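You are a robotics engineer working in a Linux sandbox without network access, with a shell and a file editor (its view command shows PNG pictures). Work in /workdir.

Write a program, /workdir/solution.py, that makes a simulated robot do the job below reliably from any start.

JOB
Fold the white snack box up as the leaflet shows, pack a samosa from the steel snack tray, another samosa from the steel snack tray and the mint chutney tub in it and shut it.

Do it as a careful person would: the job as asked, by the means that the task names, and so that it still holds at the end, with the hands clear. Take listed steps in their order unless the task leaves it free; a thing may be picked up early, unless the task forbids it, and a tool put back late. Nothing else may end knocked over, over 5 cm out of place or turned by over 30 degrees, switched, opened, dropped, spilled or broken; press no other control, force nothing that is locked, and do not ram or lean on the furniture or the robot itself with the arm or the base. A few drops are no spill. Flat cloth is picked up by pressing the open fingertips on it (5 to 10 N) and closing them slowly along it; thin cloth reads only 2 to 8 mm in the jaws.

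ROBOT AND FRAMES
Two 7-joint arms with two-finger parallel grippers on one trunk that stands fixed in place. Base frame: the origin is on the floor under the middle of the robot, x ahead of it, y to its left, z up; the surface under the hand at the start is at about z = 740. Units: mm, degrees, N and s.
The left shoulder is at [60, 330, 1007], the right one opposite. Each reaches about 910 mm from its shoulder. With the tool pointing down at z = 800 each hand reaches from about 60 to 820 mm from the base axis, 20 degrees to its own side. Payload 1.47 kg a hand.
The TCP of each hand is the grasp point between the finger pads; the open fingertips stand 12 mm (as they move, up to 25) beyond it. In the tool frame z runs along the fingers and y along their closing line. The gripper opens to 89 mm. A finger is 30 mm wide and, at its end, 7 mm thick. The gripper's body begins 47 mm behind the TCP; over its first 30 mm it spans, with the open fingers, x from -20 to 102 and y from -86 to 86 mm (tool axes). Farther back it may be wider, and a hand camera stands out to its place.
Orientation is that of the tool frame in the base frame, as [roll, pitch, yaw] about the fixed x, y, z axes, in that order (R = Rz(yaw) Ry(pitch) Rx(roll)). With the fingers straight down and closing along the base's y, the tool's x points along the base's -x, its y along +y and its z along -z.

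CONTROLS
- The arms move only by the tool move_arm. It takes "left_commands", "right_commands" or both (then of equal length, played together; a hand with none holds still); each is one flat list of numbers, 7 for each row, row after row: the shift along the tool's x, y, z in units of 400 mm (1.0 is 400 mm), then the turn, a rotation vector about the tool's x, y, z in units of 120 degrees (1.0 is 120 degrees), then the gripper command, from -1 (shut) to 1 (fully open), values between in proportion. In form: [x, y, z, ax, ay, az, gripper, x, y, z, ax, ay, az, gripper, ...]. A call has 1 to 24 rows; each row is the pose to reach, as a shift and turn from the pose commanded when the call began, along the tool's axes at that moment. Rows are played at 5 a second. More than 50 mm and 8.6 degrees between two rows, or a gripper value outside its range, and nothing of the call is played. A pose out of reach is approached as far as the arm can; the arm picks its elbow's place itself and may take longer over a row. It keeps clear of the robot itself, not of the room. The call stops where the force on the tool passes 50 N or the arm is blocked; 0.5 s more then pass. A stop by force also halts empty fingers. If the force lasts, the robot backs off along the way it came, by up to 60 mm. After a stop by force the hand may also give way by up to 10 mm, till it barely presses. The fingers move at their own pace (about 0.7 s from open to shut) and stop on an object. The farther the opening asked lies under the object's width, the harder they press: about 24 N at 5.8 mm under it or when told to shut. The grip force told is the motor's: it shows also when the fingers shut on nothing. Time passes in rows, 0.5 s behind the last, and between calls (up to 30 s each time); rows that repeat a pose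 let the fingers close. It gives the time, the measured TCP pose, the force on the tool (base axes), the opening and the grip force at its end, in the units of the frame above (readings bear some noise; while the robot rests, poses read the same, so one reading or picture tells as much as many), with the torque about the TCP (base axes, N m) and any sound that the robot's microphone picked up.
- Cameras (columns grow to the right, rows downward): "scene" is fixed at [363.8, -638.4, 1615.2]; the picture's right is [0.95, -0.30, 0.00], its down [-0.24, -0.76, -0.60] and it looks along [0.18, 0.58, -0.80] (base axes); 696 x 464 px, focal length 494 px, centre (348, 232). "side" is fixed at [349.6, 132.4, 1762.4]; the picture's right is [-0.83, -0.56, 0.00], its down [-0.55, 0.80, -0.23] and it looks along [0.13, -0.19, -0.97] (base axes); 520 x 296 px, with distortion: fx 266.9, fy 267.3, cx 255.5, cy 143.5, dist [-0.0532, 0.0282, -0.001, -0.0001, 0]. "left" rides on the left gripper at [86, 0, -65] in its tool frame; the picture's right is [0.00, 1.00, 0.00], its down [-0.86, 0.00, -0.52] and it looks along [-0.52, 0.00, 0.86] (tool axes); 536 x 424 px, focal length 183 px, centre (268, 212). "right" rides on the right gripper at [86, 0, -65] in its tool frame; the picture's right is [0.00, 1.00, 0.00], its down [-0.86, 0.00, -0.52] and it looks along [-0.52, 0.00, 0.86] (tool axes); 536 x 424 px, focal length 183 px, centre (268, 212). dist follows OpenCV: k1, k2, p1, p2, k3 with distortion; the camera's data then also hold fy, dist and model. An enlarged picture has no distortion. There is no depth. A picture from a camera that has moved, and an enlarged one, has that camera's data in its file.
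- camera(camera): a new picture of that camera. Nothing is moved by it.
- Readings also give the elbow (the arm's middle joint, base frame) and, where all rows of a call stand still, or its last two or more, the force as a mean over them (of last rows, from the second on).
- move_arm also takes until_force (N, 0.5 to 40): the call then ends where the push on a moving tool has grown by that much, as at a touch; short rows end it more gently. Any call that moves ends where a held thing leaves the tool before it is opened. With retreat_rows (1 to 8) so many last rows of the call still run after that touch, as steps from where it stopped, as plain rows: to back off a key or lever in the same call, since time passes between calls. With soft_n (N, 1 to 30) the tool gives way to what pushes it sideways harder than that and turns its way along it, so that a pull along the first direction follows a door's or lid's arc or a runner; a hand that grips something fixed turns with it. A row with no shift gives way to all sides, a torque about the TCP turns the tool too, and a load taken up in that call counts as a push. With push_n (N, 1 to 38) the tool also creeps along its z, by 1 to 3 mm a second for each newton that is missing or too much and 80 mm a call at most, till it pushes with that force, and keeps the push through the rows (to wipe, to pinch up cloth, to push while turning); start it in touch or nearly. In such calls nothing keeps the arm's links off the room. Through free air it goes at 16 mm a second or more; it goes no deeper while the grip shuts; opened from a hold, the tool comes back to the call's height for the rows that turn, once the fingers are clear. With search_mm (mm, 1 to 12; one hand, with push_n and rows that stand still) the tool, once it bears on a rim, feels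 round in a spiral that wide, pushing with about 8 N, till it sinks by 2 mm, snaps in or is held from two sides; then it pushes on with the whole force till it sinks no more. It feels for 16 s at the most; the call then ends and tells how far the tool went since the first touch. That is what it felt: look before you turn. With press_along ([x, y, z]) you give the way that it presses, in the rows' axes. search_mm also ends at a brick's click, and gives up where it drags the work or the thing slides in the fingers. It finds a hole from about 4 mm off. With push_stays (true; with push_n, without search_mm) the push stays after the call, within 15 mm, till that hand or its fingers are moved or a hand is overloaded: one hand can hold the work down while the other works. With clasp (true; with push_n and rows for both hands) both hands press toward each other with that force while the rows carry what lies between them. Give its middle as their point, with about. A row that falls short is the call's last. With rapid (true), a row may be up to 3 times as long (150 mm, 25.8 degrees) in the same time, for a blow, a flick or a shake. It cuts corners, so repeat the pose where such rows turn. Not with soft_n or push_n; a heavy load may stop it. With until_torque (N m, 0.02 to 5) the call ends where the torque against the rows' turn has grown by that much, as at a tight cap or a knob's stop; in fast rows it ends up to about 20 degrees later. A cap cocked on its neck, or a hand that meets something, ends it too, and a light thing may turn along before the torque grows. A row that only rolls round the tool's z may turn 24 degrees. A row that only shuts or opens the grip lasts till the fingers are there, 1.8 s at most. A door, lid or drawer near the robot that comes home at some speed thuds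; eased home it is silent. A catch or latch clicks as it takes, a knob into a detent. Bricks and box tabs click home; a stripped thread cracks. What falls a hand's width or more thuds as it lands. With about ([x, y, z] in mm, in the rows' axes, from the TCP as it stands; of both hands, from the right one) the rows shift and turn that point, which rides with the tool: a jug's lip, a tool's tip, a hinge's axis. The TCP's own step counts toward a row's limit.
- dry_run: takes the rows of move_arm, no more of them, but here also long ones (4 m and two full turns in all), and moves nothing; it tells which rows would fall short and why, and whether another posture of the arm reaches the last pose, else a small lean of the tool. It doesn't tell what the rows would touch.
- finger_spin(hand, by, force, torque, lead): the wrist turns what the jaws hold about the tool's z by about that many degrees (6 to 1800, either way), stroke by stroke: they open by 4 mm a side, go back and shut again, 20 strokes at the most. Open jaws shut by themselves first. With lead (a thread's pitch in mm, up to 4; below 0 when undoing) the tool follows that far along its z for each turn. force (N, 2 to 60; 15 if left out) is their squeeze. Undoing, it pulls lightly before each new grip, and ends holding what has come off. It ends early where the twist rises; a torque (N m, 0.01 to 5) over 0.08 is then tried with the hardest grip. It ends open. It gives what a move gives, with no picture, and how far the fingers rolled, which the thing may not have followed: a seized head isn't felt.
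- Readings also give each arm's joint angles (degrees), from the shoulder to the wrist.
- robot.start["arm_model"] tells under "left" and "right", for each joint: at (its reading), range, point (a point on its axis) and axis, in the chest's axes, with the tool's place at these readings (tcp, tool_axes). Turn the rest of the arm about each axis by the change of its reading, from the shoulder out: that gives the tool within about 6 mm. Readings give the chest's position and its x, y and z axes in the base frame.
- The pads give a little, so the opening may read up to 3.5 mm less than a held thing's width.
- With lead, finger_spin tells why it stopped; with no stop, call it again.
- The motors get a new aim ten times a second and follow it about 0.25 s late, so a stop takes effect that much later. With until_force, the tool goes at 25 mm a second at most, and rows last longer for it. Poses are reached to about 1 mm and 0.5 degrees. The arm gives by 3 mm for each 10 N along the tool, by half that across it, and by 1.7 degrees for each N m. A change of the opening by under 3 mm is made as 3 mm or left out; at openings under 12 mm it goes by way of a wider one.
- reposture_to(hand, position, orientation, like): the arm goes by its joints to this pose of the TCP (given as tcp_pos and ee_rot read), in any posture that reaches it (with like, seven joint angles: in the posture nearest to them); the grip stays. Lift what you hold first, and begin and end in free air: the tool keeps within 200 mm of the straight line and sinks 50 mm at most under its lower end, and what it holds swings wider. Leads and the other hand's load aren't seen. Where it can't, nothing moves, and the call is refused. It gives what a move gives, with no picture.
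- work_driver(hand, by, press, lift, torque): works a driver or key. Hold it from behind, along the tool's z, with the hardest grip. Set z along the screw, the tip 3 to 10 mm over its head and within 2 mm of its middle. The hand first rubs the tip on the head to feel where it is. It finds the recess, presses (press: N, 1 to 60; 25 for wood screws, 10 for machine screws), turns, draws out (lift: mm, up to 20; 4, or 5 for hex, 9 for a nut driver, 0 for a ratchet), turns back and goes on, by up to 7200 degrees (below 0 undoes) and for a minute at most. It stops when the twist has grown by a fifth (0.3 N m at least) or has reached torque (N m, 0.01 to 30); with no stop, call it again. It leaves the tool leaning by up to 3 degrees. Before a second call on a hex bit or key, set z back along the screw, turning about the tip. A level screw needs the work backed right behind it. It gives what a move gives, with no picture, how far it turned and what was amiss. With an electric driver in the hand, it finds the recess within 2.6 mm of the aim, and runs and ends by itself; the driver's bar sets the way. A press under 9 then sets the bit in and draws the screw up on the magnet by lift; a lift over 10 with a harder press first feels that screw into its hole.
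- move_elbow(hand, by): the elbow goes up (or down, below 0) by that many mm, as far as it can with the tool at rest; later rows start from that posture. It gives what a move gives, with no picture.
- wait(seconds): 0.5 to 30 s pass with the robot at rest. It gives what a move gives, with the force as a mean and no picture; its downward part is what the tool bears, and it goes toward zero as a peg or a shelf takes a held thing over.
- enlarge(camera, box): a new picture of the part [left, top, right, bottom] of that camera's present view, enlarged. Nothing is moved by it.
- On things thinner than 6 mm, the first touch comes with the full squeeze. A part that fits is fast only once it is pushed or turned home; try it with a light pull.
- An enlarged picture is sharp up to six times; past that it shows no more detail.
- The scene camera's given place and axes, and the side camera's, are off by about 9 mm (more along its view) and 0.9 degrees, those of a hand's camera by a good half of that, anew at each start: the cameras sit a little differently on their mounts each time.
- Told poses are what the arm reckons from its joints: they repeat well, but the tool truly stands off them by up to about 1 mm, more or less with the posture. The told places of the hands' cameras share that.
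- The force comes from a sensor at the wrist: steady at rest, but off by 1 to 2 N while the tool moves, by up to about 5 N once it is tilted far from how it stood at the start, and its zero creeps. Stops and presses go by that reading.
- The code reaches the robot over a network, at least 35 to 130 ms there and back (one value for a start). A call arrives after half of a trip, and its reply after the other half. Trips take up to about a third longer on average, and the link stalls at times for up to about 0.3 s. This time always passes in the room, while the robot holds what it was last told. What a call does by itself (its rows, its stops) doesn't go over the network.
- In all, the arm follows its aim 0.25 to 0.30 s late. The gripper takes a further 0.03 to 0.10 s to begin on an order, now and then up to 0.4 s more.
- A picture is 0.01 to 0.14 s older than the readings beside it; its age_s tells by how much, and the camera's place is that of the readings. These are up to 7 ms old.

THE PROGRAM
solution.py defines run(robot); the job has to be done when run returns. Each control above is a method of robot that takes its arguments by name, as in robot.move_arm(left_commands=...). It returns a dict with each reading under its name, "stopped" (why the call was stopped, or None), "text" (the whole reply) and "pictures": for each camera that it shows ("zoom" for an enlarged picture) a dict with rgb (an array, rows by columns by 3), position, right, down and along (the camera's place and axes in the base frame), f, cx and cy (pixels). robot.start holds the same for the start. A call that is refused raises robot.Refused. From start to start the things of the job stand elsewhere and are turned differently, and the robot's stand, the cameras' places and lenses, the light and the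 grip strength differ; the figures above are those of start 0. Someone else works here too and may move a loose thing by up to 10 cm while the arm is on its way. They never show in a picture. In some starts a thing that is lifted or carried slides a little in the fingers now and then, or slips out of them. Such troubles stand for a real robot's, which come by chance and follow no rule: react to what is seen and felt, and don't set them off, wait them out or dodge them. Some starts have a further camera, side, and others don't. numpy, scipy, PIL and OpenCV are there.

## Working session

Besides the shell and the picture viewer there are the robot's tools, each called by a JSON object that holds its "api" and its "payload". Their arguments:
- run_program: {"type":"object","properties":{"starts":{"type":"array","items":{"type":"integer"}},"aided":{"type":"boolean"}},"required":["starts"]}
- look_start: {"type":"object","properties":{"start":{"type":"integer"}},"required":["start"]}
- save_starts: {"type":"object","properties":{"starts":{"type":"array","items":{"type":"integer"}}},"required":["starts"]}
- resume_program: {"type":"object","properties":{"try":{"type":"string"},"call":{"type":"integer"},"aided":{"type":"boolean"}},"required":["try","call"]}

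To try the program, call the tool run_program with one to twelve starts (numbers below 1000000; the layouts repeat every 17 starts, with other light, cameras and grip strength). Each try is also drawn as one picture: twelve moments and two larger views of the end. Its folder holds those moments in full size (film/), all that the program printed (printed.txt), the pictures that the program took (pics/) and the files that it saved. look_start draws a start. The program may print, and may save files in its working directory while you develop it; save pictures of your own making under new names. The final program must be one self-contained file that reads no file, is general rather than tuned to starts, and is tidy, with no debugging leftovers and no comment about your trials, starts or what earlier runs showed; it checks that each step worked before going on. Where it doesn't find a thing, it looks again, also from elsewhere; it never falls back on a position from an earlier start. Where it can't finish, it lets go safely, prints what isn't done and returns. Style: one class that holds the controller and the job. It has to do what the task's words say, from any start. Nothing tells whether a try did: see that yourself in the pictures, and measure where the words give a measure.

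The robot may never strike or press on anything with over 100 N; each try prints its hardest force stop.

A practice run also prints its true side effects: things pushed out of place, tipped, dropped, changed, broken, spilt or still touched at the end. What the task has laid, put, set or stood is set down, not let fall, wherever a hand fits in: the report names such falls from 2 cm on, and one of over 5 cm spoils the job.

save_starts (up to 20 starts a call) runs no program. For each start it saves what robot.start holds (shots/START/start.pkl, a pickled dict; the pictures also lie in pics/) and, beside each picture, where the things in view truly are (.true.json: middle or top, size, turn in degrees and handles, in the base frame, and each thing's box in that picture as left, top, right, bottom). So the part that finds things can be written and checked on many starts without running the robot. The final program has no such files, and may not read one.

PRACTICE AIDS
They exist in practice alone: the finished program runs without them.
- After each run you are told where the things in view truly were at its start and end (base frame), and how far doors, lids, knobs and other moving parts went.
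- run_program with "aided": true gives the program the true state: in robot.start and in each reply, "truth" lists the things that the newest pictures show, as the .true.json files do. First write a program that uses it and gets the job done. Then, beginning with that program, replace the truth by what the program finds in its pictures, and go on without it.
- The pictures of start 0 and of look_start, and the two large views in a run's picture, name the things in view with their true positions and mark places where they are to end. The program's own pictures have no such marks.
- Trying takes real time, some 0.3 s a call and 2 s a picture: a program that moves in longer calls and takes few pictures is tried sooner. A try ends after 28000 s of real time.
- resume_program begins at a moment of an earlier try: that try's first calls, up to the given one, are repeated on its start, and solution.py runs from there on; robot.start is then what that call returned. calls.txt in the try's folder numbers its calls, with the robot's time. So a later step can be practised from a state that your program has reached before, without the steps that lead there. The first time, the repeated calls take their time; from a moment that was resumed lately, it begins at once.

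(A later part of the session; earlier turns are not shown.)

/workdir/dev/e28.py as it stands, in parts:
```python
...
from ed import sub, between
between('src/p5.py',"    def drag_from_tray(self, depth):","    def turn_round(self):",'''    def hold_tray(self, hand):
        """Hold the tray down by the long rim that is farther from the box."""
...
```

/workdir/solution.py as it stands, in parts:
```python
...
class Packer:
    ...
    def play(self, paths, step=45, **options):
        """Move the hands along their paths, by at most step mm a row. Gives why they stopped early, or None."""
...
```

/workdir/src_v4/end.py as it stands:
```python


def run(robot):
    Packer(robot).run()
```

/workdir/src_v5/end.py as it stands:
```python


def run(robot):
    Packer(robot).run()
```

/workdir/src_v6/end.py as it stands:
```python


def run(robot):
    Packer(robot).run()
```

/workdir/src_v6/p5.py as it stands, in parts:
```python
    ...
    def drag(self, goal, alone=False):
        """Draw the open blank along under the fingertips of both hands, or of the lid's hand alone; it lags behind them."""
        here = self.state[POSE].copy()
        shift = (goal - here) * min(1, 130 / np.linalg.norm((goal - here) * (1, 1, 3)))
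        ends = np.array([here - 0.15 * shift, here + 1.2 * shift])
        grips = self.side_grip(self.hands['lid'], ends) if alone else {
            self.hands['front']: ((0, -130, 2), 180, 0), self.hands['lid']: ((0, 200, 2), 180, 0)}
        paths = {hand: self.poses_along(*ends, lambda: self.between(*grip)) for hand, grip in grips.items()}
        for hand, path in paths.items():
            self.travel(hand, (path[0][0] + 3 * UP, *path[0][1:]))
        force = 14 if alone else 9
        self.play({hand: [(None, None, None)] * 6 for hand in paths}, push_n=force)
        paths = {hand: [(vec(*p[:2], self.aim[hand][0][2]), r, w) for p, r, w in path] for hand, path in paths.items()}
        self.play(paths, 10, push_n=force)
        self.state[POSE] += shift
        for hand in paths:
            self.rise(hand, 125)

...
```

{"api": "run_program", "payload": {"starts": [303,171,302,297], "aided": true}}

```text
start 303: the program ran to its end; ended at 883 s after 580 calls; force stops 4, the hardest at 50 N; side effects: none; picture: runs/115_start303/film.png
truly, at the start (base frame, mm): white snack box middle [480.0, -107.0, 741.0], turned 143.0 degrees; samosa middle [617.0, 245.0, 754.0], turned -50.0 degrees; white snack box inside top [479.0, -108.0, 742.0], turned 143.0 degrees; samosa middle [535.0, 267.0, 754.0], turned -100.0 degrees; mint chutney tub middle [699.0, 213.0, 756.0], turned -108.0 degrees; steel snack tray middle [613.0, 241.0, 746.0], turned -108.0 degrees; white snack box right front ear middle [446.0, 53.0, 741.0], turned to -0.0 degrees (shut 90.0, open 0.0); white snack box back wall middle [415.0, -192.0, 741.0], turned to -0.0 degrees (shut 90.0, open 0.0); white snack box right back ear middle [317.0, -117.0, 741.0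], turned to 0.0 degrees (shut 90.0, open 0.0); white snack box right side middle [381.0, -32.0, 741.0], turned to 0.0 degrees (shut 90.0, open 0.0); white snack box left back ear middle [514.0, -266.0, 741.0], turned to 0.0 degrees (shut 90.0, open 0.0); white snack box left side middle [579.0, -182.0, 741.0], turned to -0.0 degrees (shut 90.0, open 0.0); white snack box inner wall middle [582.0, 27.0, 741.0], turned to -0.0 degrees (shut 90.0, open 0.0); white snack box lid middle [352.0, -275.0, 741.0], turned to -0.0 degrees (shut 90.0, open 0.0); white snack box front wall middle [545.0, -21.0, 741.0], turned to -0.0 degrees (shut 90.0, open 0.0); white snack box wall top middle [564.0, 3.0, 741.0], turned to -0.0 degrees (shut 90.0, open 0.0)
truly, at the end (base frame, mm): white snack box middle [487.0, -96.0, 741.0], turned 146.0 degrees; samosa middle [617.0, 245.0, 754.0], turned -50.0 degrees; white snack box inside top [486.0, -97.0, 742.0], turned 146.0 degrees; samosa middle [535.0, 267.0, 754.0], turned -100.0 degrees; mint chutney tub middle [699.0, 213.0, 756.0], turned -108.0 degrees; white snack box lid middle [369.0, -272.0, 741.0], turned to 0.0 degrees (shut 90.0, open 0.0); white snack box wall top middle [564.0, 18.0, 741.0], turned to 0.5 degrees (shut 90.0, open 0.0); white snack box front wall middle [547.0, -7.0, 741.0], turned to -0.0 degrees (shut 90.0, open 0.0); white snack box inner wall middle [580.0, 43.0, 741.0], turned to 0.0 degrees (shut 90.0, open 0.0); white snack box back wall middle [427.0, -186.0, 741.0], turned to -0.0 degrees (shut 90.0, open 0.0); white snack box left lid wing middle [461.0, -339.0, 741.0], turned to 0.8 degrees (shut 90.0, open 0.0); white snack box lid flap middle [313.0, -355.0, 741.0], turned to 0.5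 degrees (shut 90.0, open 0.0); white snack box right lid wing middle [271.0, -211.0, 741.0], turned to 0.8 degrees (shut 90.0, open 0.0); white snack box left front ear middle [649.0, -77.0, 741.0], turned to 0.1 degrees (shut 90.0, open 0.0); white snack box right front ear middle [443.0, 61.0, 741.0], turned to 0.1 degrees (shut 90.0, open 0.0); white snack box left back ear middle [530.0, -254.0, 741.0], turned to 0.1 degrees (shut 90.0, open 0.0)
truly, parts that move: white snack box right front ear turns from 90 (shut) to 0 (open) degrees: -0 at the start, -0 to 0.1 on the way, 0.1 at the end; white snack box back wall turns from 90 (shut) to 0 (open) degrees: -0 at the start, -0.2 to -0 on the way, -0 at the end; white snack box right back ear turns from 90 (shut) to 0 (open) degrees: 0 at the start, 0 to 0.1 on the way, 0 at the end; white snack box right side turns from 90 (shut) to 0 (open) degrees: 0 at the start, 0 to 0 on the way, 0 at the end; white snack box left back ear turns from 90 (shut) to 0 (open) degrees: 0 at the start, 0 to 0.1 on the way, 0.1 at the end; white snack box left side turns from 90 (shut) to 0 (open) degrees: -0 at the start, -0 to -0 on the way, -0 at the end; white snack box inner wall turns from 90 (shut) to 0 (open) degrees: -0 at the start, -0.2 to 0.3 on the way, 0 at the end; white snack box lid turns from 90 (shut) to 0 (open) degrees: -0 at the start, -0 to 0.1 on the way, 0 at the end
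37 (0, 25) [10.   1.9  6.5] stopped in row 3 (right hand): the force on the tool passed its limit at 50 N (t
42 (30, 25) [20.4  9.1  4.3] stopped in row 3 (right hand): the force on the tool passed its limit at 50 N (t
85 (0, 25) [18.9 14.3  5.6] stopped in row 3 (right hand): the force on the tool passed its limit at 50 N (t
133 (0, 25) [ 18.4 -19.5   0.2] stopped in row 3 (right hand): the force on the tool passed its limit at 50 N (t
{(0, 10): [35, 0], (0, 25): [35, 3], (30, 25): [35, 1], (0, 5): [35, 0]}

start 171: the program ran to its end; ended at 843 s after 582 calls; force stops 4, the hardest at 50 N; side effects: none; picture: runs/115_start171/film.png
truly, at the start (base frame, mm): white snack box middle [440.0, -240.0, 741.0], turned 180.0 degrees; samosa middle [380.0, 48.0, 754.0], turned -49.0 degrees; white snack box inside top [440.0, -242.0, 742.0], turned 180.0 degrees; samosa middle [447.0, 98.0, 754.0], turned 1.0 degrees; mint chutney tub middle [524.0, 142.0, 756.0], turned -57.0 degrees; steel snack tray middle [449.0, 92.0, 746.0], turned -57.0 degrees; white snack box left back ear middle [563.0, -347.0, 741.0], turned to 0.0 degrees (shut 90.0, open 0.0); white snack box inner wall middle [440.0, -72.0, 741.0], turned to -0.0 degrees (shut 90.0, open 0.0); white snack box left side middle [564.0, -241.0, 741.0], turned to 0.0 degrees (shut 90.0, open 0.0); white snack box left lid wing middle [554.0, -456.0, 741.0], turned to 0.0 degrees (shut 90.0, open 0.0); white snack box wall top middle [440.0, -102.0, 741.0], turned to -0.0 degrees (shut 90.0, open 0.0); white snack box back wall middle [440.0, -348.0, 741.0], turned to -0.0 degrees (shut 90.0, open 0.0); white snack box front wall middle [440.0, -133.0, 741.0], turned to -0.0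 degrees (shut 90.0, open 0.0); white snack box lid middle [439.0, -452.0, 741.0], turned to 0.0 degrees (shut 90.0, open 0.0); snack box leaflet middle [818.0, -240.0, 873.0], turned -77.0 degrees; white snack box left front ear middle [564.0, -134.0, 741.0], turned to -0.0 degrees (shut 90.0, open 0.0)
truly, at the end (base frame, mm): white snack box middle [436.0, -252.0, 741.0], turned 177.0 degrees; samosa middle [381.0, 54.0, 754.0], turned -50.0 degrees; white snack box inside top [436.0, -253.0, 742.0], turned 177.0 degrees; samosa middle [448.0, 103.0, 754.0], turned 0.0 degrees; mint chutney tub middle [526.0, 145.0, 756.0], turned -58.0 degrees; white snack box wall top middle [443.0, -114.0, 741.0], turned to 0.5 degrees (shut 90.0, open 0.0); white snack box lid middle [427.0, -463.0, 741.0], turned to 0.0 degrees (shut 90.0, open 0.0); white snack box front wall middle [441.0, -144.0, 741.0], turned to -0.0 degrees (shut 90.0, open 0.0); white snack box inner wall middle [444.0, -84.0, 741.0], turned to 0.1 degrees (shut 90.0, open 0.0); white snack box back wall middle [431.0, -359.0, 741.0], turned to -0.0 degrees (shut 90.0, open 0.0); white snack box lid flap middle [422.0, -563.0, 741.0], turned to 0.3 degrees (shut 90.0, open 0.0); white snack box right lid wing middle [312.0, -462.0, 741.0], turned to 0.8 degrees (shut 90.0, open 0.0); white snack box left lid wing middle [541.0, -472.0, 741.0], turned to 0.8 degrees (shut 90.0, open 0.0); white snack box left front ear middle [565.0, -151.0, 741.0], turned to 0.1 degrees (shut 90.0, open 0.0); white snack box right front ear middle [318.0, -140.0, 741.0], turned to 0.1 degrees (shut 90.0, open 0.0); white snack box right back ear middle [308.0, -353.0, 741.0], turned to 0.0 degrees (shut 90.0, open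 0.0)
truly, parts that move: white snack box left back ear turns from 90 (shut) to 0 (open) degrees: 0 at the start, 0 to 0.1 on the way, 0.1 at the end; white snack box inner wall turns from 90 (shut) to 0 (open) degrees: -0 at the start, -0.1 to 0.2 on the way, 0.1 at the end; white snack box left side turns from 90 (shut) to 0 (open) degrees: 0 at the start, 0 to 0 on the way, 0 at the end; white snack box left lid wing turns from 90 (shut) to 0 (open) degrees: 0 at the start, 0 to 0.8 on the way, 0.8 at the end; white snack box wall top turns from 90 (shut) to 0 (open) degrees: -0 at the start, -0.2 to 1 on the way, 0.5 at the end; white snack box back wall turns from 90 (shut) to 0 (open) degrees: -0 at the start, -0.2 to -0 on the way, -0 at the end; white snack box front wall turns from 90 (shut) to 0 (open) degrees: -0 at the start, -0.1 to -0 on the way, -0 at the end; white snack box lid turns from 90 (shut) to 0 (open) degrees: 0 at the start, 0 to 0.1 on the way, 0 at the end
22 (30, 25) [12.7  6.3  5.9] stopped in row 3 (right hand): the force on the tool passed its limit at 50 N (t
105 (0, 25) [13.9 23.6  3.5] stopped in row 3 (right hand): the force on the tool passed its limit at 50 N (t
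130 (30, 25) [ 11.2 -16.7  -6.5] stopped in row 3 (right hand): the force on the tool passed its limit at 50 N (t
133 (0, 25) [18.9 -2.8  7.5] stopped in row 4 (right hand): the force on the tool passed its limit at 50 N (t
{(0, 10): [35, 0], (0, 25): [35, 2], (30, 25): [35, 2], (0, 5): [35, 0]}

start 302: the program ran to its end; ended at 845 s after 581 calls; force stops 10, the hardest at 50 N; side effects: none; picture: runs/115_start302/film.png
truly, at the start (base frame, mm): white snack box middle [415.0, -154.0, 741.0], turned 164.0 degrees; samosa middle [432.0, 256.0, 754.0], turned -129.0 degrees; white snack box inside top [414.0, -155.0, 742.0], turned 164.0 degrees; samosa middle [492.0, 198.0, 754.0], turned -79.0 degrees; mint chutney tub middle [548.0, 129.0, 756.0], turned -137.0 degrees; steel snack tray middle [487.0, 195.0, 746.0], turned -137.0 degrees; white snack box front wall middle [445.0, -51.0, 741.0], turned to -0.0 degrees (shut 90.0, open 0.0); white snack box left side middle [534.0, -189.0, 741.0], turned to 0.0 degrees (shut 90.0, open 0.0); white snack box wall top middle [454.0, -22.0, 741.0], turned to -0.0 degrees (shut 90.0, open 0.0); white snack box left front ear middle [564.0, -87.0, 741.0], turned to -0.0 degrees (shut 90.0, open 0.0); white snack box inner wall middle [462.0, 7.0, 741.0], turned to -0.0 degrees (shut 90.0, open 0.0); white snack box back wall middle [384.0, -257.0, 741.0], turned to -0.0 degrees (shut 90.0, open 0.0); white snack box right side middle [296.0, -119.0, 741.0], turned to -0.0 degrees (shut 90.0, open 0.0); white snack box right front ear middle [326.0, -17.0, 741.0], turned to -0.0 degrees (shut 90.0, open 0.0); white snack box left back ear middle [503.0, -291.0, 741.0], turned to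 0.0 degrees (shut 90.0, open 0.0); white snack box right back ear middle [266.0, -221.0, 741.0], turned to 0.0 degrees (shut 90.0, open 0.0)
truly, at the end (base frame, mm): white snack box middle [418.0, -161.0, 741.0], turned 161.0 degrees; samosa middle [432.0, 256.0, 754.0], turned -129.0 degrees; white snack box inside top [417.0, -162.0, 742.0], turned 161.0 degrees; samosa middle [492.0, 198.0, 754.0], turned -79.0 degrees; mint chutney tub middle [548.0, 129.0, 756.0], turned -137.0 degrees; white snack box lid middle [349.0, -361.0, 741.0], turned to 0.0 degrees (shut 90.0, open 0.0); white snack box wall top middle [463.0, -31.0, 741.0], turned to 0.6 degrees (shut 90.0, open 0.0); white snack box front wall middle [453.0, -59.0, 741.0], turned to -0.0 degrees (shut 90.0, open 0.0); white snack box inner wall middle [473.0, -2.0, 741.0], turned to 0.1 degrees (shut 90.0, open 0.0); white snack box back wall middle [383.0, -263.0, 741.0], turned to -0.0 degrees (shut 90.0, open 0.0); white snack box lid flap middle [316.0, -456.0, 741.0], turned to 0.5 degrees (shut 90.0, open 0.0); white snack box right lid wing middle [239.0, -327.0, 741.0], turned to 0.8 degrees (shut 90.0, open 0.0); white snack box left lid wing middle [455.0, -402.0, 741.0], turned to 0.7 degrees (shut 90.0, open 0.0); white snack box left front ear middle [570.0, -101.0, 741.0], turned to 0.1 degrees (shut 90.0, open 0.0); white snack box right front ear middle [336.0, -20.0, 741.0], turned to 0.1 degrees (shut 90.0, open 0.0); white snack box right back ear middle [266.0, -221.0, 741.0], turned to 0.1 degrees (shut 90.0, open 0.0)
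truly, parts that move: white snack box front wall turns from 90 (shut) to 0 (open) degrees: -0 at the start, -0.1 to -0 on the way, -0 at the end; white snack box left side turns from 90 (shut) to 0 (open) degrees: 0 at the start, 0 to 0 on the way, 0 at the end; white snack box wall top turns from 90 (shut) to 0 (open) degrees: -0 at the start, -0.2 to 1 on the way, 0.6 at the end; white snack box left front ear turns from 90 (shut) to 0 (open) degrees: -0 at the start, -0 to 0.1 on the way, 0.1 at the end; white snack box inner wall turns from 90 (shut) to 0 (open) degrees: -0 at the start, -0.1 to 0.2 on the way, 0.1 at the end; white snack box back wall turns from 90 (shut) to 0 (open) degrees: -0 at the start, -0.1 to -0 on the way, -0 at the end; white snack box right side turns from 90 (shut) to 0 (open) degrees: -0 at the start, -0 to -0 on the way, -0 at the end; white snack box right front ear turns from 90 (shut) to 0 (open) degrees: -0 at the start, -0 to 0.1 on the way, 0.1 at the end
2 (30, 25) [ 11.4 -13.7   7.4] stopped in row 4 (right hand): the force on the tool passed its limit at 50 N (t
6 (30, 25) [7.4 3.8 6.2] stopped in row 3 (right hand): the force on the tool passed its limit at 50 N (t
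29 (0, 25) [ 2.8 18.5  4.4] stopped in row 3 (right hand): the force on the tool passed its limit at 50 N (t
34 (30, 25) [11.6 -6.3  6. ] stopped in row 3 (right hand): the force on the tool passed its limit at 50 N (t
97 (0, 25) [10.3  7.9  7.1] stopped in row 3 (right hand): the force on the tool passed its limit at 50 N (t
101 (0, 25) [19.4  0.1  6.9] stopped in row 4 (right hand): the force on the tool passed its limit at 50 N (t
102 (30, 25) [  2.  -14.9   5.9] stopped in row 3 (right hand): the force on the tool passed its limit at 50 N (t
105 (0, 25) [21.8  6.4  2.1] stopped in row 3 (right hand): the force on the tool passed its limit at 50 N (t
113 (0, 25) [ 12.  -11.5   3.8] stopped in row 3 (right hand): the force on the tool passed its limit at 50 N (t
137 (0, 25) [17.6 -6.8  3.8] stopped in row 3 (right hand): the force on the tool passed its limit at 50 N (t
{(0, 10): [35, 0], (0, 25): [35, 6], (30, 25): [35, 4], (0, 5): [35, 0]}

start 297: the program ran to its end; ended at 856 s after 582 calls; force stops 5, the hardest at 50 N; side effects: none; picture: runs/115_start297/film.png
truly, at the start (base frame, mm): white snack box middle [407.0, -139.0, 741.0], turned 172.0 degrees; samosa middle [629.0, 284.0, 754.0], turned -180.0 degrees; white snack box inside top [407.0, -140.0, 742.0], turned 172.0 degrees; samosa middle [623.0, 200.0, 754.0], turned -130.0 degrees; mint chutney tub middle [605.0, 113.0, 756.0], turned 172.0 degrees; white snack box front wall middle [422.0, -32.0, 741.0], turned to -0.0 degrees (shut 90.0, open 0.0); white snack box left side middle [530.0, -155.0, 741.0], turned to 0.0 degrees (shut 90.0, open 0.0); white snack box wall top middle [426.0, -2.0, 741.0], turned to -0.0 degrees (shut 90.0, open 0.0); white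 snack box left front ear middle [544.0, -50.0, 741.0], turned to -0.0 degrees (shut 90.0, open 0.0); white snack box back wall middle [393.0, -246.0, 741.0], turned to -0.0 degrees (shut 90.0, open 0.0); white snack box inner wall middle [430.0, 28.0, 741.0], turned to -0.0 degrees (shut 90.0, open 0.0); white snack box left back ear middle [516.0, -261.0, 741.0], turned to 0.0 degrees (shut 90.0, open 0.0); white snack box right side middle [284.0, -122.0, 741.0], turned to 0.0 degrees (shut 90.0, open 0.0); white snack box right front ear middle [299.0, -17.0, 741.0], turned to -0.0 degrees (shut 90.0, open 0.0); white snack box right back ear middle [270.0, -228.0, 741.0], turned to 0.0 degrees (shut 90.0, open 0.0); steel snack tray middle [617.0, 203.0, 746.0], turned 172.0 degrees
truly, at the end (base frame, mm): white snack box middle [402.0, -129.0, 741.0], turned 170.0 degrees; samosa middle [629.0, 284.0, 754.0], turned -180.0 degrees; white snack box inside top [402.0, -130.0, 742.0], turned 170.0 degrees; samosa middle [623.0, 200.0, 754.0], turned -130.0 degrees; mint chutney tub middle [605.0, 113.0, 756.0], turned 172.0 degrees; white snack box wall top middle [426.0, 7.0, 741.0], turned to 0.4 degrees (shut 90.0, open 0.0); white snack box front wall middle [421.0, -23.0, 741.0], turned to -0.0 degrees (shut 90.0, open 0.0); white snack box lid middle [365.0, -338.0, 741.0], turned to 0.0 degrees (shut 90.0, open 0.0); white snack box inner wall middle [432.0, 36.0, 741.0], turned to 0.0 degrees (shut 90.0, open 0.0); white snack box back wall middle [383.0, -235.0, 741.0], turned to -0.0 degrees (shut 90.0, open 0.0); white snack box right lid wing middle [251.0, -321.0, 741.0], turned to 0.8 degrees (shut 90.0, open 0.0); white snack box lid flap middle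 [347.0, -436.0, 741.0], turned to 0.4 degrees (shut 90.0, open 0.0); white snack box left front ear middle [543.0, -46.0, 741.0], turned to 0.1 degrees (shut 90.0, open 0.0); white snack box right front ear middle [299.0, -3.0, 741.0], turned to 0.1 degrees (shut 90.0, open 0.0); white snack box left lid wing middle [477.0, -362.0, 741.0], turned to 0.7 degrees (shut 90.0, open 0.0); white snack box right back ear middle [261.0, -212.0, 741.0], turned to 0.1 degrees (shut 90.0, open 0.0)
truly, parts that move: white snack box front wall turns from 90 (shut) to 0 (open) degrees: -0 at the start, -0.1 to -0 on the way, -0 at the end; white snack box left side turns from 90 (shut) to 0 (open) degrees: 0 at the start, 0 to 0 on the way, 0 at the end; white snack box wall top turns from 90 (shut) to 0 (open) degrees: -0 at the start, -0.2 to 1.2 on the way, 0.4 at the end; white snack box left front ear turns from 90 (shut) to 0 (open) degrees: -0 at the start, -0 to 0.1 on the way, 0.1 at the end; white snack box back wall turns from 90 (shut) to 0 (open) degrees: -0 at the start, -0.1 to -0 on the way, -0 at the end; white snack box inner wall turns from 90 (shut) to 0 (open) degrees: -0 at the start, -0.1 to 0.3 on the way, 0 at the end; white snack box left back ear turns from 90 (shut) to 0 (open) degrees: 0 at the start, 0 to 0.1 on the way, 0 at the end; white snack box right side turns from 90 (shut) to 0 (open) degrees: 0 at the start, 0 to 0 on the way, 0 at the end
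9 (0, 25) [-0.6  8.4  6.9] stopped in row 3 (right hand): the force on the tool passed its limit at 50 N (t
10 (30, 25) [ 18.7 -11.8   2.9] stopped in row 3 (right hand): the force on the tool passed its limit at 50 N (t
14 (30, 25) [ -9.5 -18.1   7.8] stopped in row 3 (right hand): the force on the tool passed its limit at 50 N (t
21 (0, 25) [1.  7.9 8.9] stopped in row 3 (right hand): the force on the tool passed its limit at 50 N (t
106 (30, 25) [ 6.1 21.6  3.4] stopped in row 3 (right hand): the force on the tool passed its limit at 50 N (t
{(0, 10): [35, 0], (0, 25): [35, 2], (30, 25): [35, 3], (0, 5): [35, 0]}
```

```bash
cd /workdir; python3 - <<'E'
p='src/p5.py'; s=open(p).read()
assert s.count("self.play(paths, 10, push_n=force)")==1
s=s.replace("self.play(paths, 10, push_n=force)","self.play(paths, 5, push_n=force)")
a='"""Draw the open blank along under the fingertips of both hands, or of the lid\'s hand alone; it lags behind them."""'
assert a in s
s=s.replace(a,'"""Draw the open blank slowly along under the fingertips of both hands, or of the lid\'s hand; it lags behind them."""')
open(p,'w').write(s)
E
sh dev/mk2.sh src/end.py; cp solution.py dev/final_v5.py; awk 'length>132' solution.py | wc -l; diff dev/final_v4.py solution.py
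```

```text
0
906c906
<         """Draw the open blank along under the fingertips of both hands, or of the lid's hand alone; it lags behind them."""
---
>         """Draw the open blank slowly along under the fingertips of both hands, or of the lid's hand; it lags behind them."""
918c918
<         self.play(paths, 10, push_n=force)
---
>         self.play(paths, 5, push_n=force)
```

{"api": "run_program", "payload": {"starts": [314,315,316,317,318,319,320,321,323,324,325,328]}}

```text
start 314: the program ran to its end; ended at 776 s after 363 calls; force stops 0; side effects: none; picture: runs/116_start314/film.png
truly, at the start (base frame, mm): white snack box middle [407.0, -139.0, 741.0], turned 172.0 degrees; samosa middle [629.0, 284.0, 754.0], turned -180.0 degrees; white snack box inside top [407.0, -140.0, 742.0], turned 172.0 degrees; samosa middle [623.0, 200.0, 754.0], turned -130.0 degrees; mint chutney tub middle [605.0, 114.0, 756.0], turned 172.0 degrees; white snack box left side middle [530.0, -155.0, 741.0], turned to 0.0 degrees (shut 90.0, open 0.0); white snack box front wall middle [422.0, -32.0, 741.0], turned to -0.0 degrees (shut 90.0, open 0.0); white snack box back wall middle [393.0, -245.0, 741.0], turned to -0.0 degrees (shut 90.0, open 0.0); steel snack tray middle [617.0, 203.0, 746.0], turned 172.0 degrees; roti cloth middle [506.0, 531.0, 753.0], its own corners [[430.0, 536.0, 741.0], [506.0, 578.0, 741.0], [632.0, 582.0, 741.0], [519.0, 481.0, 741.0]], 30% lying open; white snack box left front ear middle [544.0, -50.0, 741.0], turned to -0.0 degrees (shut 90.0, open 0.0); white snack box wall top middle [426.0, -2.0, 741.0], turned to -0.0 degrees (shut 90.0, open 0.0); white snack box left back ear middle [516.0,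 -261.0, 741.0], turned to 0.0 degrees (shut 90.0, open 0.0); white snack box right side middle [284.0, -122.0, 741.0], turned to 0.0 degrees (shut 90.0, open 0.0); white snack box inner wall middle [430.0, 28.0, 741.0], turned to -0.0 degrees (shut 90.0, open 0.0); white snack box right front ear middle [299.0, -16.0, 741.0], turned to -0.0 degrees (shut 90.0, open 0.0)
truly, at the end (base frame, mm): white snack box middle [423.0, -145.0, 741.0], turned -180.0 degrees; samosa middle [368.0, -169.0, 752.0], turned 120.0 degrees; white snack box inside top [423.0, -146.0, 742.0], turned -180.0 degrees; samosa middle [474.0, -170.0, 752.0], turned -120.0 degrees; mint chutney tub middle [424.0, -121.0, 754.0], turned -128.0 degrees; white snack box wall top middle [423.0, -67.0, 797.0], turned to 87.9 degrees (shut 90.0, open 0.0); white snack box lid flap middle [423.0, -73.0, 773.0], turned to 87.6 degrees (shut 90.0, open 0.0); white snack box front wall middle [423.0, -65.0, 769.0], turned to 89.5 degrees (shut 90.0, open 0.0); white snack box inner wall middle [423.0, -70.0, 770.0], turned to 91.3 degrees (shut 90.0, open 0.0); white snack box right front ear middle [356.0, -68.0, 769.0], turned to 89.6 degrees (shut 90.0, open 0.0); white snack box left front ear middle [490.0, -67.0, 769.0], turned to 89.6 degrees (shut 90.0, open 0.0); white snack box lid middle [423.0, -150.0, 797.0], turned to 92.3 degrees (shut 90.0, open 0.0); white snack box right lid wing middle [333.0, -147.0, 775.0], turned to 95.2 degrees (shut 90.0, open 0.0); white snack box left lid wing middle [514.0, -146.0, 775.0], turned to 95.2 degrees (shut 90.0, open 0.0); white snack box right side middle [327.0, -145.0, 769.0], turned to 89.9 degrees (shut 90.0, open 0.0); white snack box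 left side middle [519.0, -144.0, 769.0], turned to 90.2 degrees (shut 90.0, open 0.0)
truly, parts that move: white snack box left side turns from 90 (shut) to 0 (open) degrees: 0 at the start, 0 to 154.3 on the way, 90.2 at the end; white snack box front wall turns from 90 (shut) to 0 (open) degrees: -0 at the start, -0.1 to 90.6 on the way, 89.5 at the end; white snack box back wall turns from 90 (shut) to 0 (open) degrees: -0 at the start, -0 to 90.4 on the way, 87.9 at the end; white snack box left front ear turns from 90 (shut) to 0 (open) degrees: -0 at the start, -45.9 to 153 on the way, 89.6 at the end; white snack box wall top turns from 90 (shut) to 0 (open) degrees: -0 at the start, -0.7 to 91.5 on the way, 87.9 at the end; white snack box left back ear turns from 90 (shut) to 0 (open) degrees: 0 at the start, -45.8 to 152.6 on the way, 89.5 at the end; white snack box right side turns from 90 (shut) to 0 (open) degrees: 0 at the start, 0 to 153 on the way, 89.9 at the end; white snack box inner wall turns from 90 (shut) to 0 (open) degrees: -0 at the start, -0 to 142.1 on the way, 91.3 at the end
The box is folded, packed and shut.

start 315: the program ran to its end; ended at 848 s after 400 calls; force stops 0; side effects: none; picture: runs/116_start315/film.png
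truly, at the start (base frame, mm): white snack box middle [550.0, -69.0, 741.0], turned 152.0 degrees; samosa middle [470.0, 167.0, 756.0], turned -78.0 degrees; white snack box inside top [549.0, -70.0, 742.0], turned 152.0 degrees; samosa middle [553.0, 178.0, 756.0], turned -28.0 degrees; mint chutney tub middle [642.0, 178.0, 757.0], turned -86.0 degrees; steel snack tray middle [552.0, 172.0, 747.0], turned -86.0 degrees; white snack box back wall middle [499.0, -164.0, 741.0], turned to -0.0 degrees (shut 90.0, open 0.0); white snack box lid middle [450.0, -256.0, 741.0], turned to 0.0 degrees (shut 90.0, open 0.0); white snack box right front ear middle [491.0, 83.0, 741.0], turned to 0.0 degrees (shut 90.0, open 0.0); white snack box right back ear middle [391.0, -105.0, 741.0], turned to 0.0 degrees (shut 90.0, open 0.0); white snack box right lid wing middle [348.0, -205.0, 741.0], turned to 0.0 degrees (shut 90.0, open 0.0); white snack box left back ear middle [609.0, -221.0, 741.0], turned to -0.0 degrees (shut 90.0, open 0.0); white snack box left lid wing middle [550.0, -313.0, 741.0], turned to -0.0 degrees (shut 90.0, open 0.0); white snack box lid flap middle [403.0, -344.0, 741.0], turned to -0.0 degrees (shut 90.0, open 0.0); white snack box inner wall middle [629.0, 79.0, 741.0], turned to 0.0 degrees (shut 90.0, open 0.0); white snack box right side middle [440.0, -11.0, 741.0], turned to 0.1 degrees (shut 90.0, open 0.0)
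truly, at the end (base frame, mm): white snack box middle [479.0, -124.0, 741.0], turned -172.0 degrees; samosa middle [435.0, -146.0, 752.0], turned 8.0 degrees; white snack box inside top [479.0, -125.0, 742.0], turned -172.0 degrees; samosa middle [533.0, -142.0, 752.0], turned -112.0 degrees; mint chutney tub middle [475.0, -101.0, 754.0], turned -64.0 degrees; white snack box wall top middle [469.0, -47.0, 797.0], turned to 85.2 degrees (shut 90.0, open 0.0); white snack box lid flap middle [470.0, -53.0, 773.0], turned to 87.7 degrees (shut 90.0, open 0.0); white snack box front wall middle [469.0, -45.0, 769.0], turned to 89.5 degrees (shut 90.0, open 0.0); white snack box inner wall middle [469.0, -50.0, 770.0], turned to 94.0 degrees (shut 90.0, open 0.0); white snack box right front ear middle [403.0, -56.0, 769.0], turned to 89.6 degrees (shut 90.0, open 0.0); white snack box left front ear middle [535.0, -39.0, 769.0], turned to 89.6 degrees (shut 90.0, open 0.0); white snack box lid middle [480.0, -130.0, 797.0], turned to 92.2 degrees (shut 90.0, open 0.0); white snack box left lid wing middle [569.0, -114.0, 775.0], turned to 97.2 degrees (shut 90.0, open 0.0); white snack box right lid wing middle [390.0, -138.0, 775.0], turned to 95.0 degrees (shut 90.0, open 0.0); white snack box right side middle [384.0, -137.0, 769.0], turned to 90.1 degrees (shut 90.0, open 0.0); white snack box left side middle [575.0, -111.0, 769.0], turned to 89.7 degrees (shut 90.0, open 0.0)
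truly, parts that move: white snack box back wall turns from 90 (shut) to 0 (open) degrees: -0 at the start, -0 to 90.4 on the way, 87.9 at the end; white snack box lid turns from 90 (shut) to 0 (open) degrees: 0 at the start, -1.6 to 93.2 on the way, 92.2 at the end; white snack box right front ear turns from 90 (shut) to 0 (open) degrees: 0 at the start, -43.2 to 153.5 on the way, 89.6 at the end; white snack box right back ear turns from 90 (shut) to 0 (open) degrees: 0 at the start, -43.1 to 154.2 on the way, 89.5 at the end; white snack box right lid wing turns from 90 (shut) to 0 (open) degrees: 0 at the start, 0 to 162.3 on the way, 95 at the end; white snack box left back ear turns from 90 (shut) to 0 (open) degrees: -0 at the start, -45.7 to 153.3 on the way, 89.5 at the end; white snack box left lid wing turns from 90 (shut) to 0 (open) degrees: -0 at the start, -0 to 163.9 on the way, 97.2 at the end; white snack box lid flap turns from 90 (shut) to 0 (open) degrees: -0 at the start, -0 to 145.6 on the way, 87.7 at the end
The box is folded, packed and shut.

start 316: the program ran to its end; ended at 774 s after 370 calls; force stops 0; side effects: none; picture: runs/116_start316/film.png
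truly, at the start (base frame, mm): white snack box middle [452.0, -56.0, 741.0], turned 152.0 degrees; samosa middle [493.0, 303.0, 754.0], turned -126.0 degrees; white snack box inside top [451.0, -57.0, 742.0], turned 152.0 degrees; samosa middle [556.0, 248.0, 754.0], turned -76.0 degrees; mint chutney tub middle [616.0, 183.0, 756.0], turned -134.0 degrees; steel snack tray middle [551.0, 245.0, 746.0], turned -134.0 degrees; white snack box right side middle [343.0, 3.0, 741.0], turned to -0.0 degrees (shut 90.0, open 0.0); white snack box back wall middle [400.0, -150.0, 741.0], turned to -0.0 degrees (shut 90.0, open 0.0); white snack box right back ear middle [292.0, -90.0, 741.0], turned to 0.0 degrees (shut 90.0, open 0.0); roti cloth middle [506.0, 581.0, 753.0], its own corners [[430.0, 586.0, 741.0], [506.0, 628.0, 741.0], [632.0, 632.0, 741.0], [519.0, 531.0, 741.0]], 30% lying open; white snack box front wall middle [503.0, 39.0, 741.0], turned to -0.0 degrees (shut 90.0, open 0.0); white snack box right front ear middle [394.0, 97.0, 741.0], turned to -0.0 degrees (shut 90.0, open 0.0); white snack box wall top middle [518.0, 66.0, 741.0], turned to 0.0 degrees (shut 90.0, open 0.0); white snack box left side middle [561.0, -115.0, 741.0], turned to -0.0 degrees (shut 90.0, open 0.0); white snack box lid middle [351.0, -242.0, 741.0], turned to 0.0 degrees (shut 90.0, open 0.0); white snack box right lid wing middle [248.0, -191.0, 741.0], turned to 0.0 degrees (shut 90.0, open 0.0)
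truly, at the end (base frame, mm): white snack box middle [427.0, -57.0, 741.0], turned -178.0 degrees; samosa middle [385.0, -83.0, 752.0], turned -119.0 degrees; white snack box inside top [427.0, -58.0, 742.0], turned -178.0 degrees; samosa middle [478.0, -79.0, 752.0], turned -118.0 degrees; mint chutney tub middle [425.0, -32.0, 754.0], turned -117.0 degrees; white snack box wall top middle [424.0, 21.0, 797.0], turned to 88.3 degrees (shut 90.0, open 0.0); white snack box front wall middle [424.0, 23.0, 769.0], turned to 89.5 degrees (shut 90.0, open 0.0); white snack box lid flap middle [424.0, 15.0, 772.0], turned to 87.4 degrees (shut 90.0, open 0.0); white snack box inner wall middle [424.0, 18.0, 770.0], turned to 90.9 degrees (shut 90.0, open 0.0); white snack box right front ear middle [357.0, 19.0, 769.0], turned to 89.6 degrees (shut 90.0, open 0.0); white snack box left front ear middle [491.0, 23.0, 769.0], turned to 89.6 degrees (shut 90.0, open 0.0); white snack box lid middle [427.0, -62.0, 796.0], turned to 92.5 degrees (shut 90.0, open 0.0); white snack box left lid wing middle [517.0, -56.0, 775.0], turned to 94.7 degrees (shut 90.0, open 0.0); white snack box right side middle [330.0, -60.0, 769.0], turned to 89.5 degrees (shut 90.0, open 0.0); white snack box left side middle [523.0, -54.0, 769.0], turned to 90.1 degrees (shut 90.0, open 0.0); white snack box back wall middle [429.0, -137.0, 769.0], turned to 87.9 degrees (shut 90.0, open 0.0)
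truly, parts that move: white snack box right side turns from 90 (shut) to 0 (open) degrees: -0 at the start, -0 to 155.2 on the way, 89.5 at the end; white snack box back wall turns from 90 (shut) to 0 (open) degrees: -0 at the start, -0.1 to 90.4 on the way, 87.9 at the end; white snack box right back ear turns from 90 (shut) to 0 (open) degrees: 0 at the start, -49.5 to 154 on the way, 89.5 at the end; white snack box front wall turns from 90 (shut) to 0 (open) degrees: -0 at the start, -0.1 to 90.5 on the way, 89.5 at the end; white snack box right front ear turns from 90 (shut) to 0 (open) degrees: -0 at the start, -49.6 to 153.6 on the way, 89.6 at the end; white snack box wall top turns from 90 (shut) to 0 (open) degrees: 0 at the start, 0 to 92 on the way, 88.3 at the end; white snack box left side turns from 90 (shut) to 0 (open) degrees: -0 at the start, -0 to 152.8 on the way, 90.1 at the end; white snack box lid turns from 90 (shut) to 0 (open) degrees: 0 at the start, -1.7 to 92.5 on the way, 92.5 at the end
The box is folded, packed and shut.

start 317: the program ran to its end; ended at 873 s after 419 calls; force stops 0; side effects: none; picture: runs/116_start317/film.png
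truly, at the start (base frame, mm): white snack box middle [422.0, -239.0, 741.0], turned -151.0 degrees; samosa middle [312.0, 59.0, 754.0], turned -81.0 degrees; white snack box inside top [423.0, -240.0, 742.0], turned -151.0 degrees; samosa middle [396.0, 64.0, 754.0], turned -31.0 degrees; mint chutney tub middle [484.0, 59.0, 756.0], turned -89.0 degrees; steel snack tray middle [394.0, 59.0, 746.0], turned -89.0 degrees; white snack box left front ear middle [479.0, -86.0, 741.0], turned to -0.0 degrees (shut 90.0, open 0.0); white snack box right back ear middle [365.0, -392.0, 741.0], turned to 0.0 degrees (shut 90.0, open 0.0); white snack box back wall middle [474.0, -333.0, 741.0], turned to -0.0 degrees (shut 90.0, open 0.0); white snack box right side middle [313.0, -298.0, 741.0], turned to -0.0 degrees (shut 90.0, open 0.0); white snack box inner wall middle [341.0, -91.0, 741.0], turned to -0.0 degrees (shut 90.0, open 0.0); white snack box right lid wing middle [425.0, -483.0, 741.0], turned to 0.0 degrees (shut 90.0, open 0.0); white snack box lid middle [524.0, -424.0, 741.0], turned to 0.0 degrees (shut 90.0, open 0.0); white snack box wall top middle [356.0, -118.0, 741.0], turned to -0.0 degrees (shut 90.0, open 0.0); white snack box front wall middle [370.0, -144.0, 741.0], turned to -0.0 degrees (shut 90.0, open 0.0); white snack box right front ear middle [262.0, -205.0, 741.0], turned to -0.0 degrees (shut 90.0, open 0.0)
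truly, at the end (base frame, mm): white snack box middle [385.0, -191.0, 741.0], turned -177.0 degrees; samosa middle [338.0, -206.0, 752.0], turned 3.0 degrees; white snack box inside top [385.0, -193.0, 742.0], turned -177.0 degrees; samosa middle [429.0, -203.0, 752.0], turned 3.0 degrees; mint chutney tub middle [382.0, -168.0, 754.0], turned -56.0 degrees; white snack box wall top middle [381.0, -114.0, 797.0], turned to 86.2 degrees (shut 90.0, open 0.0); white snack box lid flap middle [381.0, -120.0, 775.0], turned to 88.4 degrees (shut 90.0, open 0.0); white snack box front wall middle [380.0, -112.0, 769.0], turned to 89.5 degrees (shut 90.0, open 0.0); white snack box inner wall middle [381.0, -117.0, 770.0], turned to 93.1 degrees (shut 90.0, open 0.0); white snack box right front ear middle [314.0, -118.0, 769.0], turned to 89.6 degrees (shut 90.0, open 0.0); white snack box left front ear middle [447.0, -110.0, 768.0], turned to 89.6 degrees (shut 90.0, open 0.0); white snack box lid middle [385.0, -197.0, 798.0], turned to 91.4 degrees (shut 90.0, open 0.0); white snack box right lid wing middle [295.0, -198.0, 776.0], turned to 96.4 degrees (shut 90.0, open 0.0); white snack box left lid wing middle [475.0, -188.0, 776.0], turned to 95.8 degrees (shut 90.0, open 0.0); steel snack tray middle [394.0, 58.0, 746.0], turned -89.0 degrees; white snack box left side middle [480.0, -186.0, 769.0], turned to 90.9 degrees (shut 90.0, open 0.0)
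truly, parts that move: white snack box left front ear turns from 90 (shut) to 0 (open) degrees: -0 at the start, -44.3 to 153.8 on the way, 89.6 at the end; white snack box right back ear turns from 90 (shut) to 0 (open) degrees: 0 at the start, -50.9 to 155 on the way, 89.5 at the end; white snack box back wall turns from 90 (shut) to 0 (open) degrees: -0 at the start, -0 to 90.4 on the way, 87.8 at the end; white snack box right side turns from 90 (shut) to 0 (open) degrees: -0 at the start, -0 to 155.5 on the way, 90.4 at the end; white snack box inner wall turns from 90 (shut) to 0 (open) degrees: -0 at the start, -0 to 138 on the way, 93.1 at the end; white snack box right lid wing turns from 90 (shut) to 0 (open) degrees: 0 at the start, 0 to 164.6 on the way, 96.4 at the end; white snack box lid turns from 90 (shut) to 0 (open) degrees: 0 at the start, -1.7 to 92.4 on the way, 91.4 at the end; white snack box wall top turns from 90 (shut) to 0 (open) degrees: -0 at the start, -0 to 90.6 on the way, 86.2 at the end
The box is folded, packed and shut.

start 318: the program ran to its end; ended at 783 s after 374 calls; force stops 0; side effects: none; picture: runs/116_start318/film.png
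truly, at the start (base frame, mm): white snack box middle [492.0, -145.0, 741.0], turned 151.0 degrees; samosa middle [585.0, 330.0, 754.0], turned -171.0 degrees; white snack box inside top [492.0, -146.0, 742.0], turned 151.0 degrees; samosa middle [592.0, 247.0, 754.0], turned -121.0 degrees; mint chutney tub middle [588.0, 158.0, 756.0], turned -179.0 degrees; steel snack tray middle [586.0, 248.0, 746.0], turned -179.0 degrees; white snack box right side middle [384.0, -85.0, 741.0], turned to 0.0 degrees (shut 90.0, open 0.0); white snack box right back ear middle [333.0, -179.0, 741.0], turned to 0.0 degrees (shut 90.0, open 0.0); white snack box right front ear middle [436.0, 8.0, 741.0], turned to -0.0 degrees (shut 90.0, open 0.0); white snack box back wall middle [440.0, -239.0, 741.0], turned to -0.0 degrees (shut 90.0, open 0.0); white snack box front wall middle [545.0, -51.0, 741.0], turned to -0.0 degrees (shut 90.0, open 0.0); roti cloth middle [556.0, 581.0, 753.0], its own corners [[480.0, 586.0, 741.0], [556.0, 628.0, 741.0], [682.0, 632.0, 741.0], [569.0, 530.0, 741.0]], 30% lying open; white snack box wall top middle [559.0, -24.0, 741.0], turned to -0.0 degrees (shut 90.0, open 0.0); white snack box right lid wing middle [288.0, -278.0, 741.0], turned to 0.0 degrees (shut 90.0, open 0.0); white snack box inner wall middle [574.0, 2.0, 741.0], turned to -0.0 degrees (shut 90.0, open 0.0); white snack box lid middle [390.0, -330.0, 741.0], turned to -0.0 degrees (shut 90.0, open 0.0)
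truly, at the end (base frame, mm): white snack box middle [467.0, -135.0, 741.0], turned 176.0 degrees; samosa middle [411.0, -155.0, 752.0], turned 115.0 degrees; white snack box inside top [467.0, -136.0, 742.0], turned 176.0 degrees; samosa middle [515.0, -163.0, 752.0], turned -124.0 degrees; mint chutney tub middle [466.0, -110.0, 754.0], turned -123.0 degrees; white snack box wall top middle [472.0, -58.0, 797.0], turned to 88.6 degrees (shut 90.0, open 0.0); white snack box front wall middle [472.0, -56.0, 769.0], turned to 89.5 degrees (shut 90.0, open 0.0); white snack box lid flap middle [471.0, -64.0, 772.0], turned to 87.4 degrees (shut 90.0, open 0.0); white snack box inner wall middle [472.0, -61.0, 770.0], turned to 90.6 degrees (shut 90.0, open 0.0); white snack box left front ear middle [538.0, -62.0, 769.0], turned to 89.6 degrees (shut 90.0, open 0.0); white snack box right front ear middle [406.0, -54.0, 768.0], turned to 89.6 degrees (shut 90.0, open 0.0); white snack box lid middle [466.0, -141.0, 796.0], turned to 92.6 degrees (shut 90.0, open 0.0); white snack box right lid wing middle [376.0, -131.0, 774.0], turned to 95.0 degrees (shut 90.0, open 0.0); white snack box left lid wing middle [557.0, -143.0, 774.0], turned to 95.3 degrees (shut 90.0, open 0.0); white snack box right side middle [371.0, -129.0, 769.0], turned to 91.0 degrees (shut 90.0, open 0.0); white snack box left side middle [563.0, -141.0, 769.0], turned to 89.4 degrees (shut 90.0, open 0.0)
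truly, parts that move: white snack box right side turns from 90 (shut) to 0 (open) degrees: 0 at the start, 0 to 156.9 on the way, 91 at the end; white snack box right back ear turns from 90 (shut) to 0 (open) degrees: 0 at the start, -56.3 to 156.7 on the way, 89.6 at the end; white snack box right front ear turns from 90 (shut) to 0 (open) degrees: -0 at the start, -56.4 to 153.9 on the way, 89.6 at the end; white snack box back wall turns from 90 (shut) to 0 (open) degrees: -0 at the start, -0 to 90.4 on the way, 87.9 at the end; white snack box front wall turns from 90 (shut) to 0 (open) degrees: -0 at the start, -0.1 to 90.5 on the way, 89.5 at the end; white snack box wall top turns from 90 (shut) to 0 (open) degrees: -0 at the start, -0 to 91.6 on the way, 88.6 at the end; white snack box right lid wing turns from 90 (shut) to 0 (open) degrees: 0 at the start, 0 to 164 on the way, 95 at the end; white snack box inner wall turns from 90 (shut) to 0 (open) degrees: -0 at the start, -0 to 136.4 on the way, 90.6 at the end
The box is folded, packed and shut.

start 319: the program ran to its end; ended at 824 s after 384 calls; force stops 0; side effects: none; picture: runs/116_start319/film.png
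truly, at the start (base frame, mm): white snack box middle [415.0, -154.0, 741.0], turned 164.0 degrees; samosa middle [432.0, 256.0, 754.0], turned -129.0 degrees; white snack box inside top [415.0, -155.0, 742.0], turned 164.0 degrees; samosa middle [492.0, 198.0, 754.0], turned -79.0 degrees; mint chutney tub middle [548.0, 129.0, 756.0], turned -137.0 degrees; white snack box back wall middle [384.0, -257.0, 741.0], turned to -0.0 degrees (shut 90.0, open 0.0); steel snack tray middle [487.0, 195.0, 746.0], turned -137.0 degrees; white snack box left side middle [534.0, -189.0, 741.0], turned to 0.0 degrees (shut 90.0, open 0.0); white snack box left back ear middle [503.0, -291.0, 741.0], turned to 0.0 degrees (shut 90.0, open 0.0); white snack box front wall middle [445.0, -50.0, 741.0], turned to -0.0 degrees (shut 90.0, open 0.0); white snack box right side middle [296.0, -119.0, 741.0], turned to -0.0 degrees (shut 90.0, open 0.0); white snack box right back ear middle [266.0, -221.0, 741.0], turned to 0.0 degrees (shut 90.0, open 0.0); white snack box wall top middle [454.0, -21.0, 741.0], turned to -0.0 degrees (shut 90.0, open 0.0); white snack box lid middle [355.0, -357.0, 741.0], turned to -0.0 degrees (shut 90.0, open 0.0); white snack box left front ear middle [564.0, -87.0, 741.0], turned to -0.0 degrees (shut 90.0, open 0.0); white snack box right front ear middle [326.0, -17.0, 741.0], turned to -0.0 degrees (shut 90.0, open 0.0)
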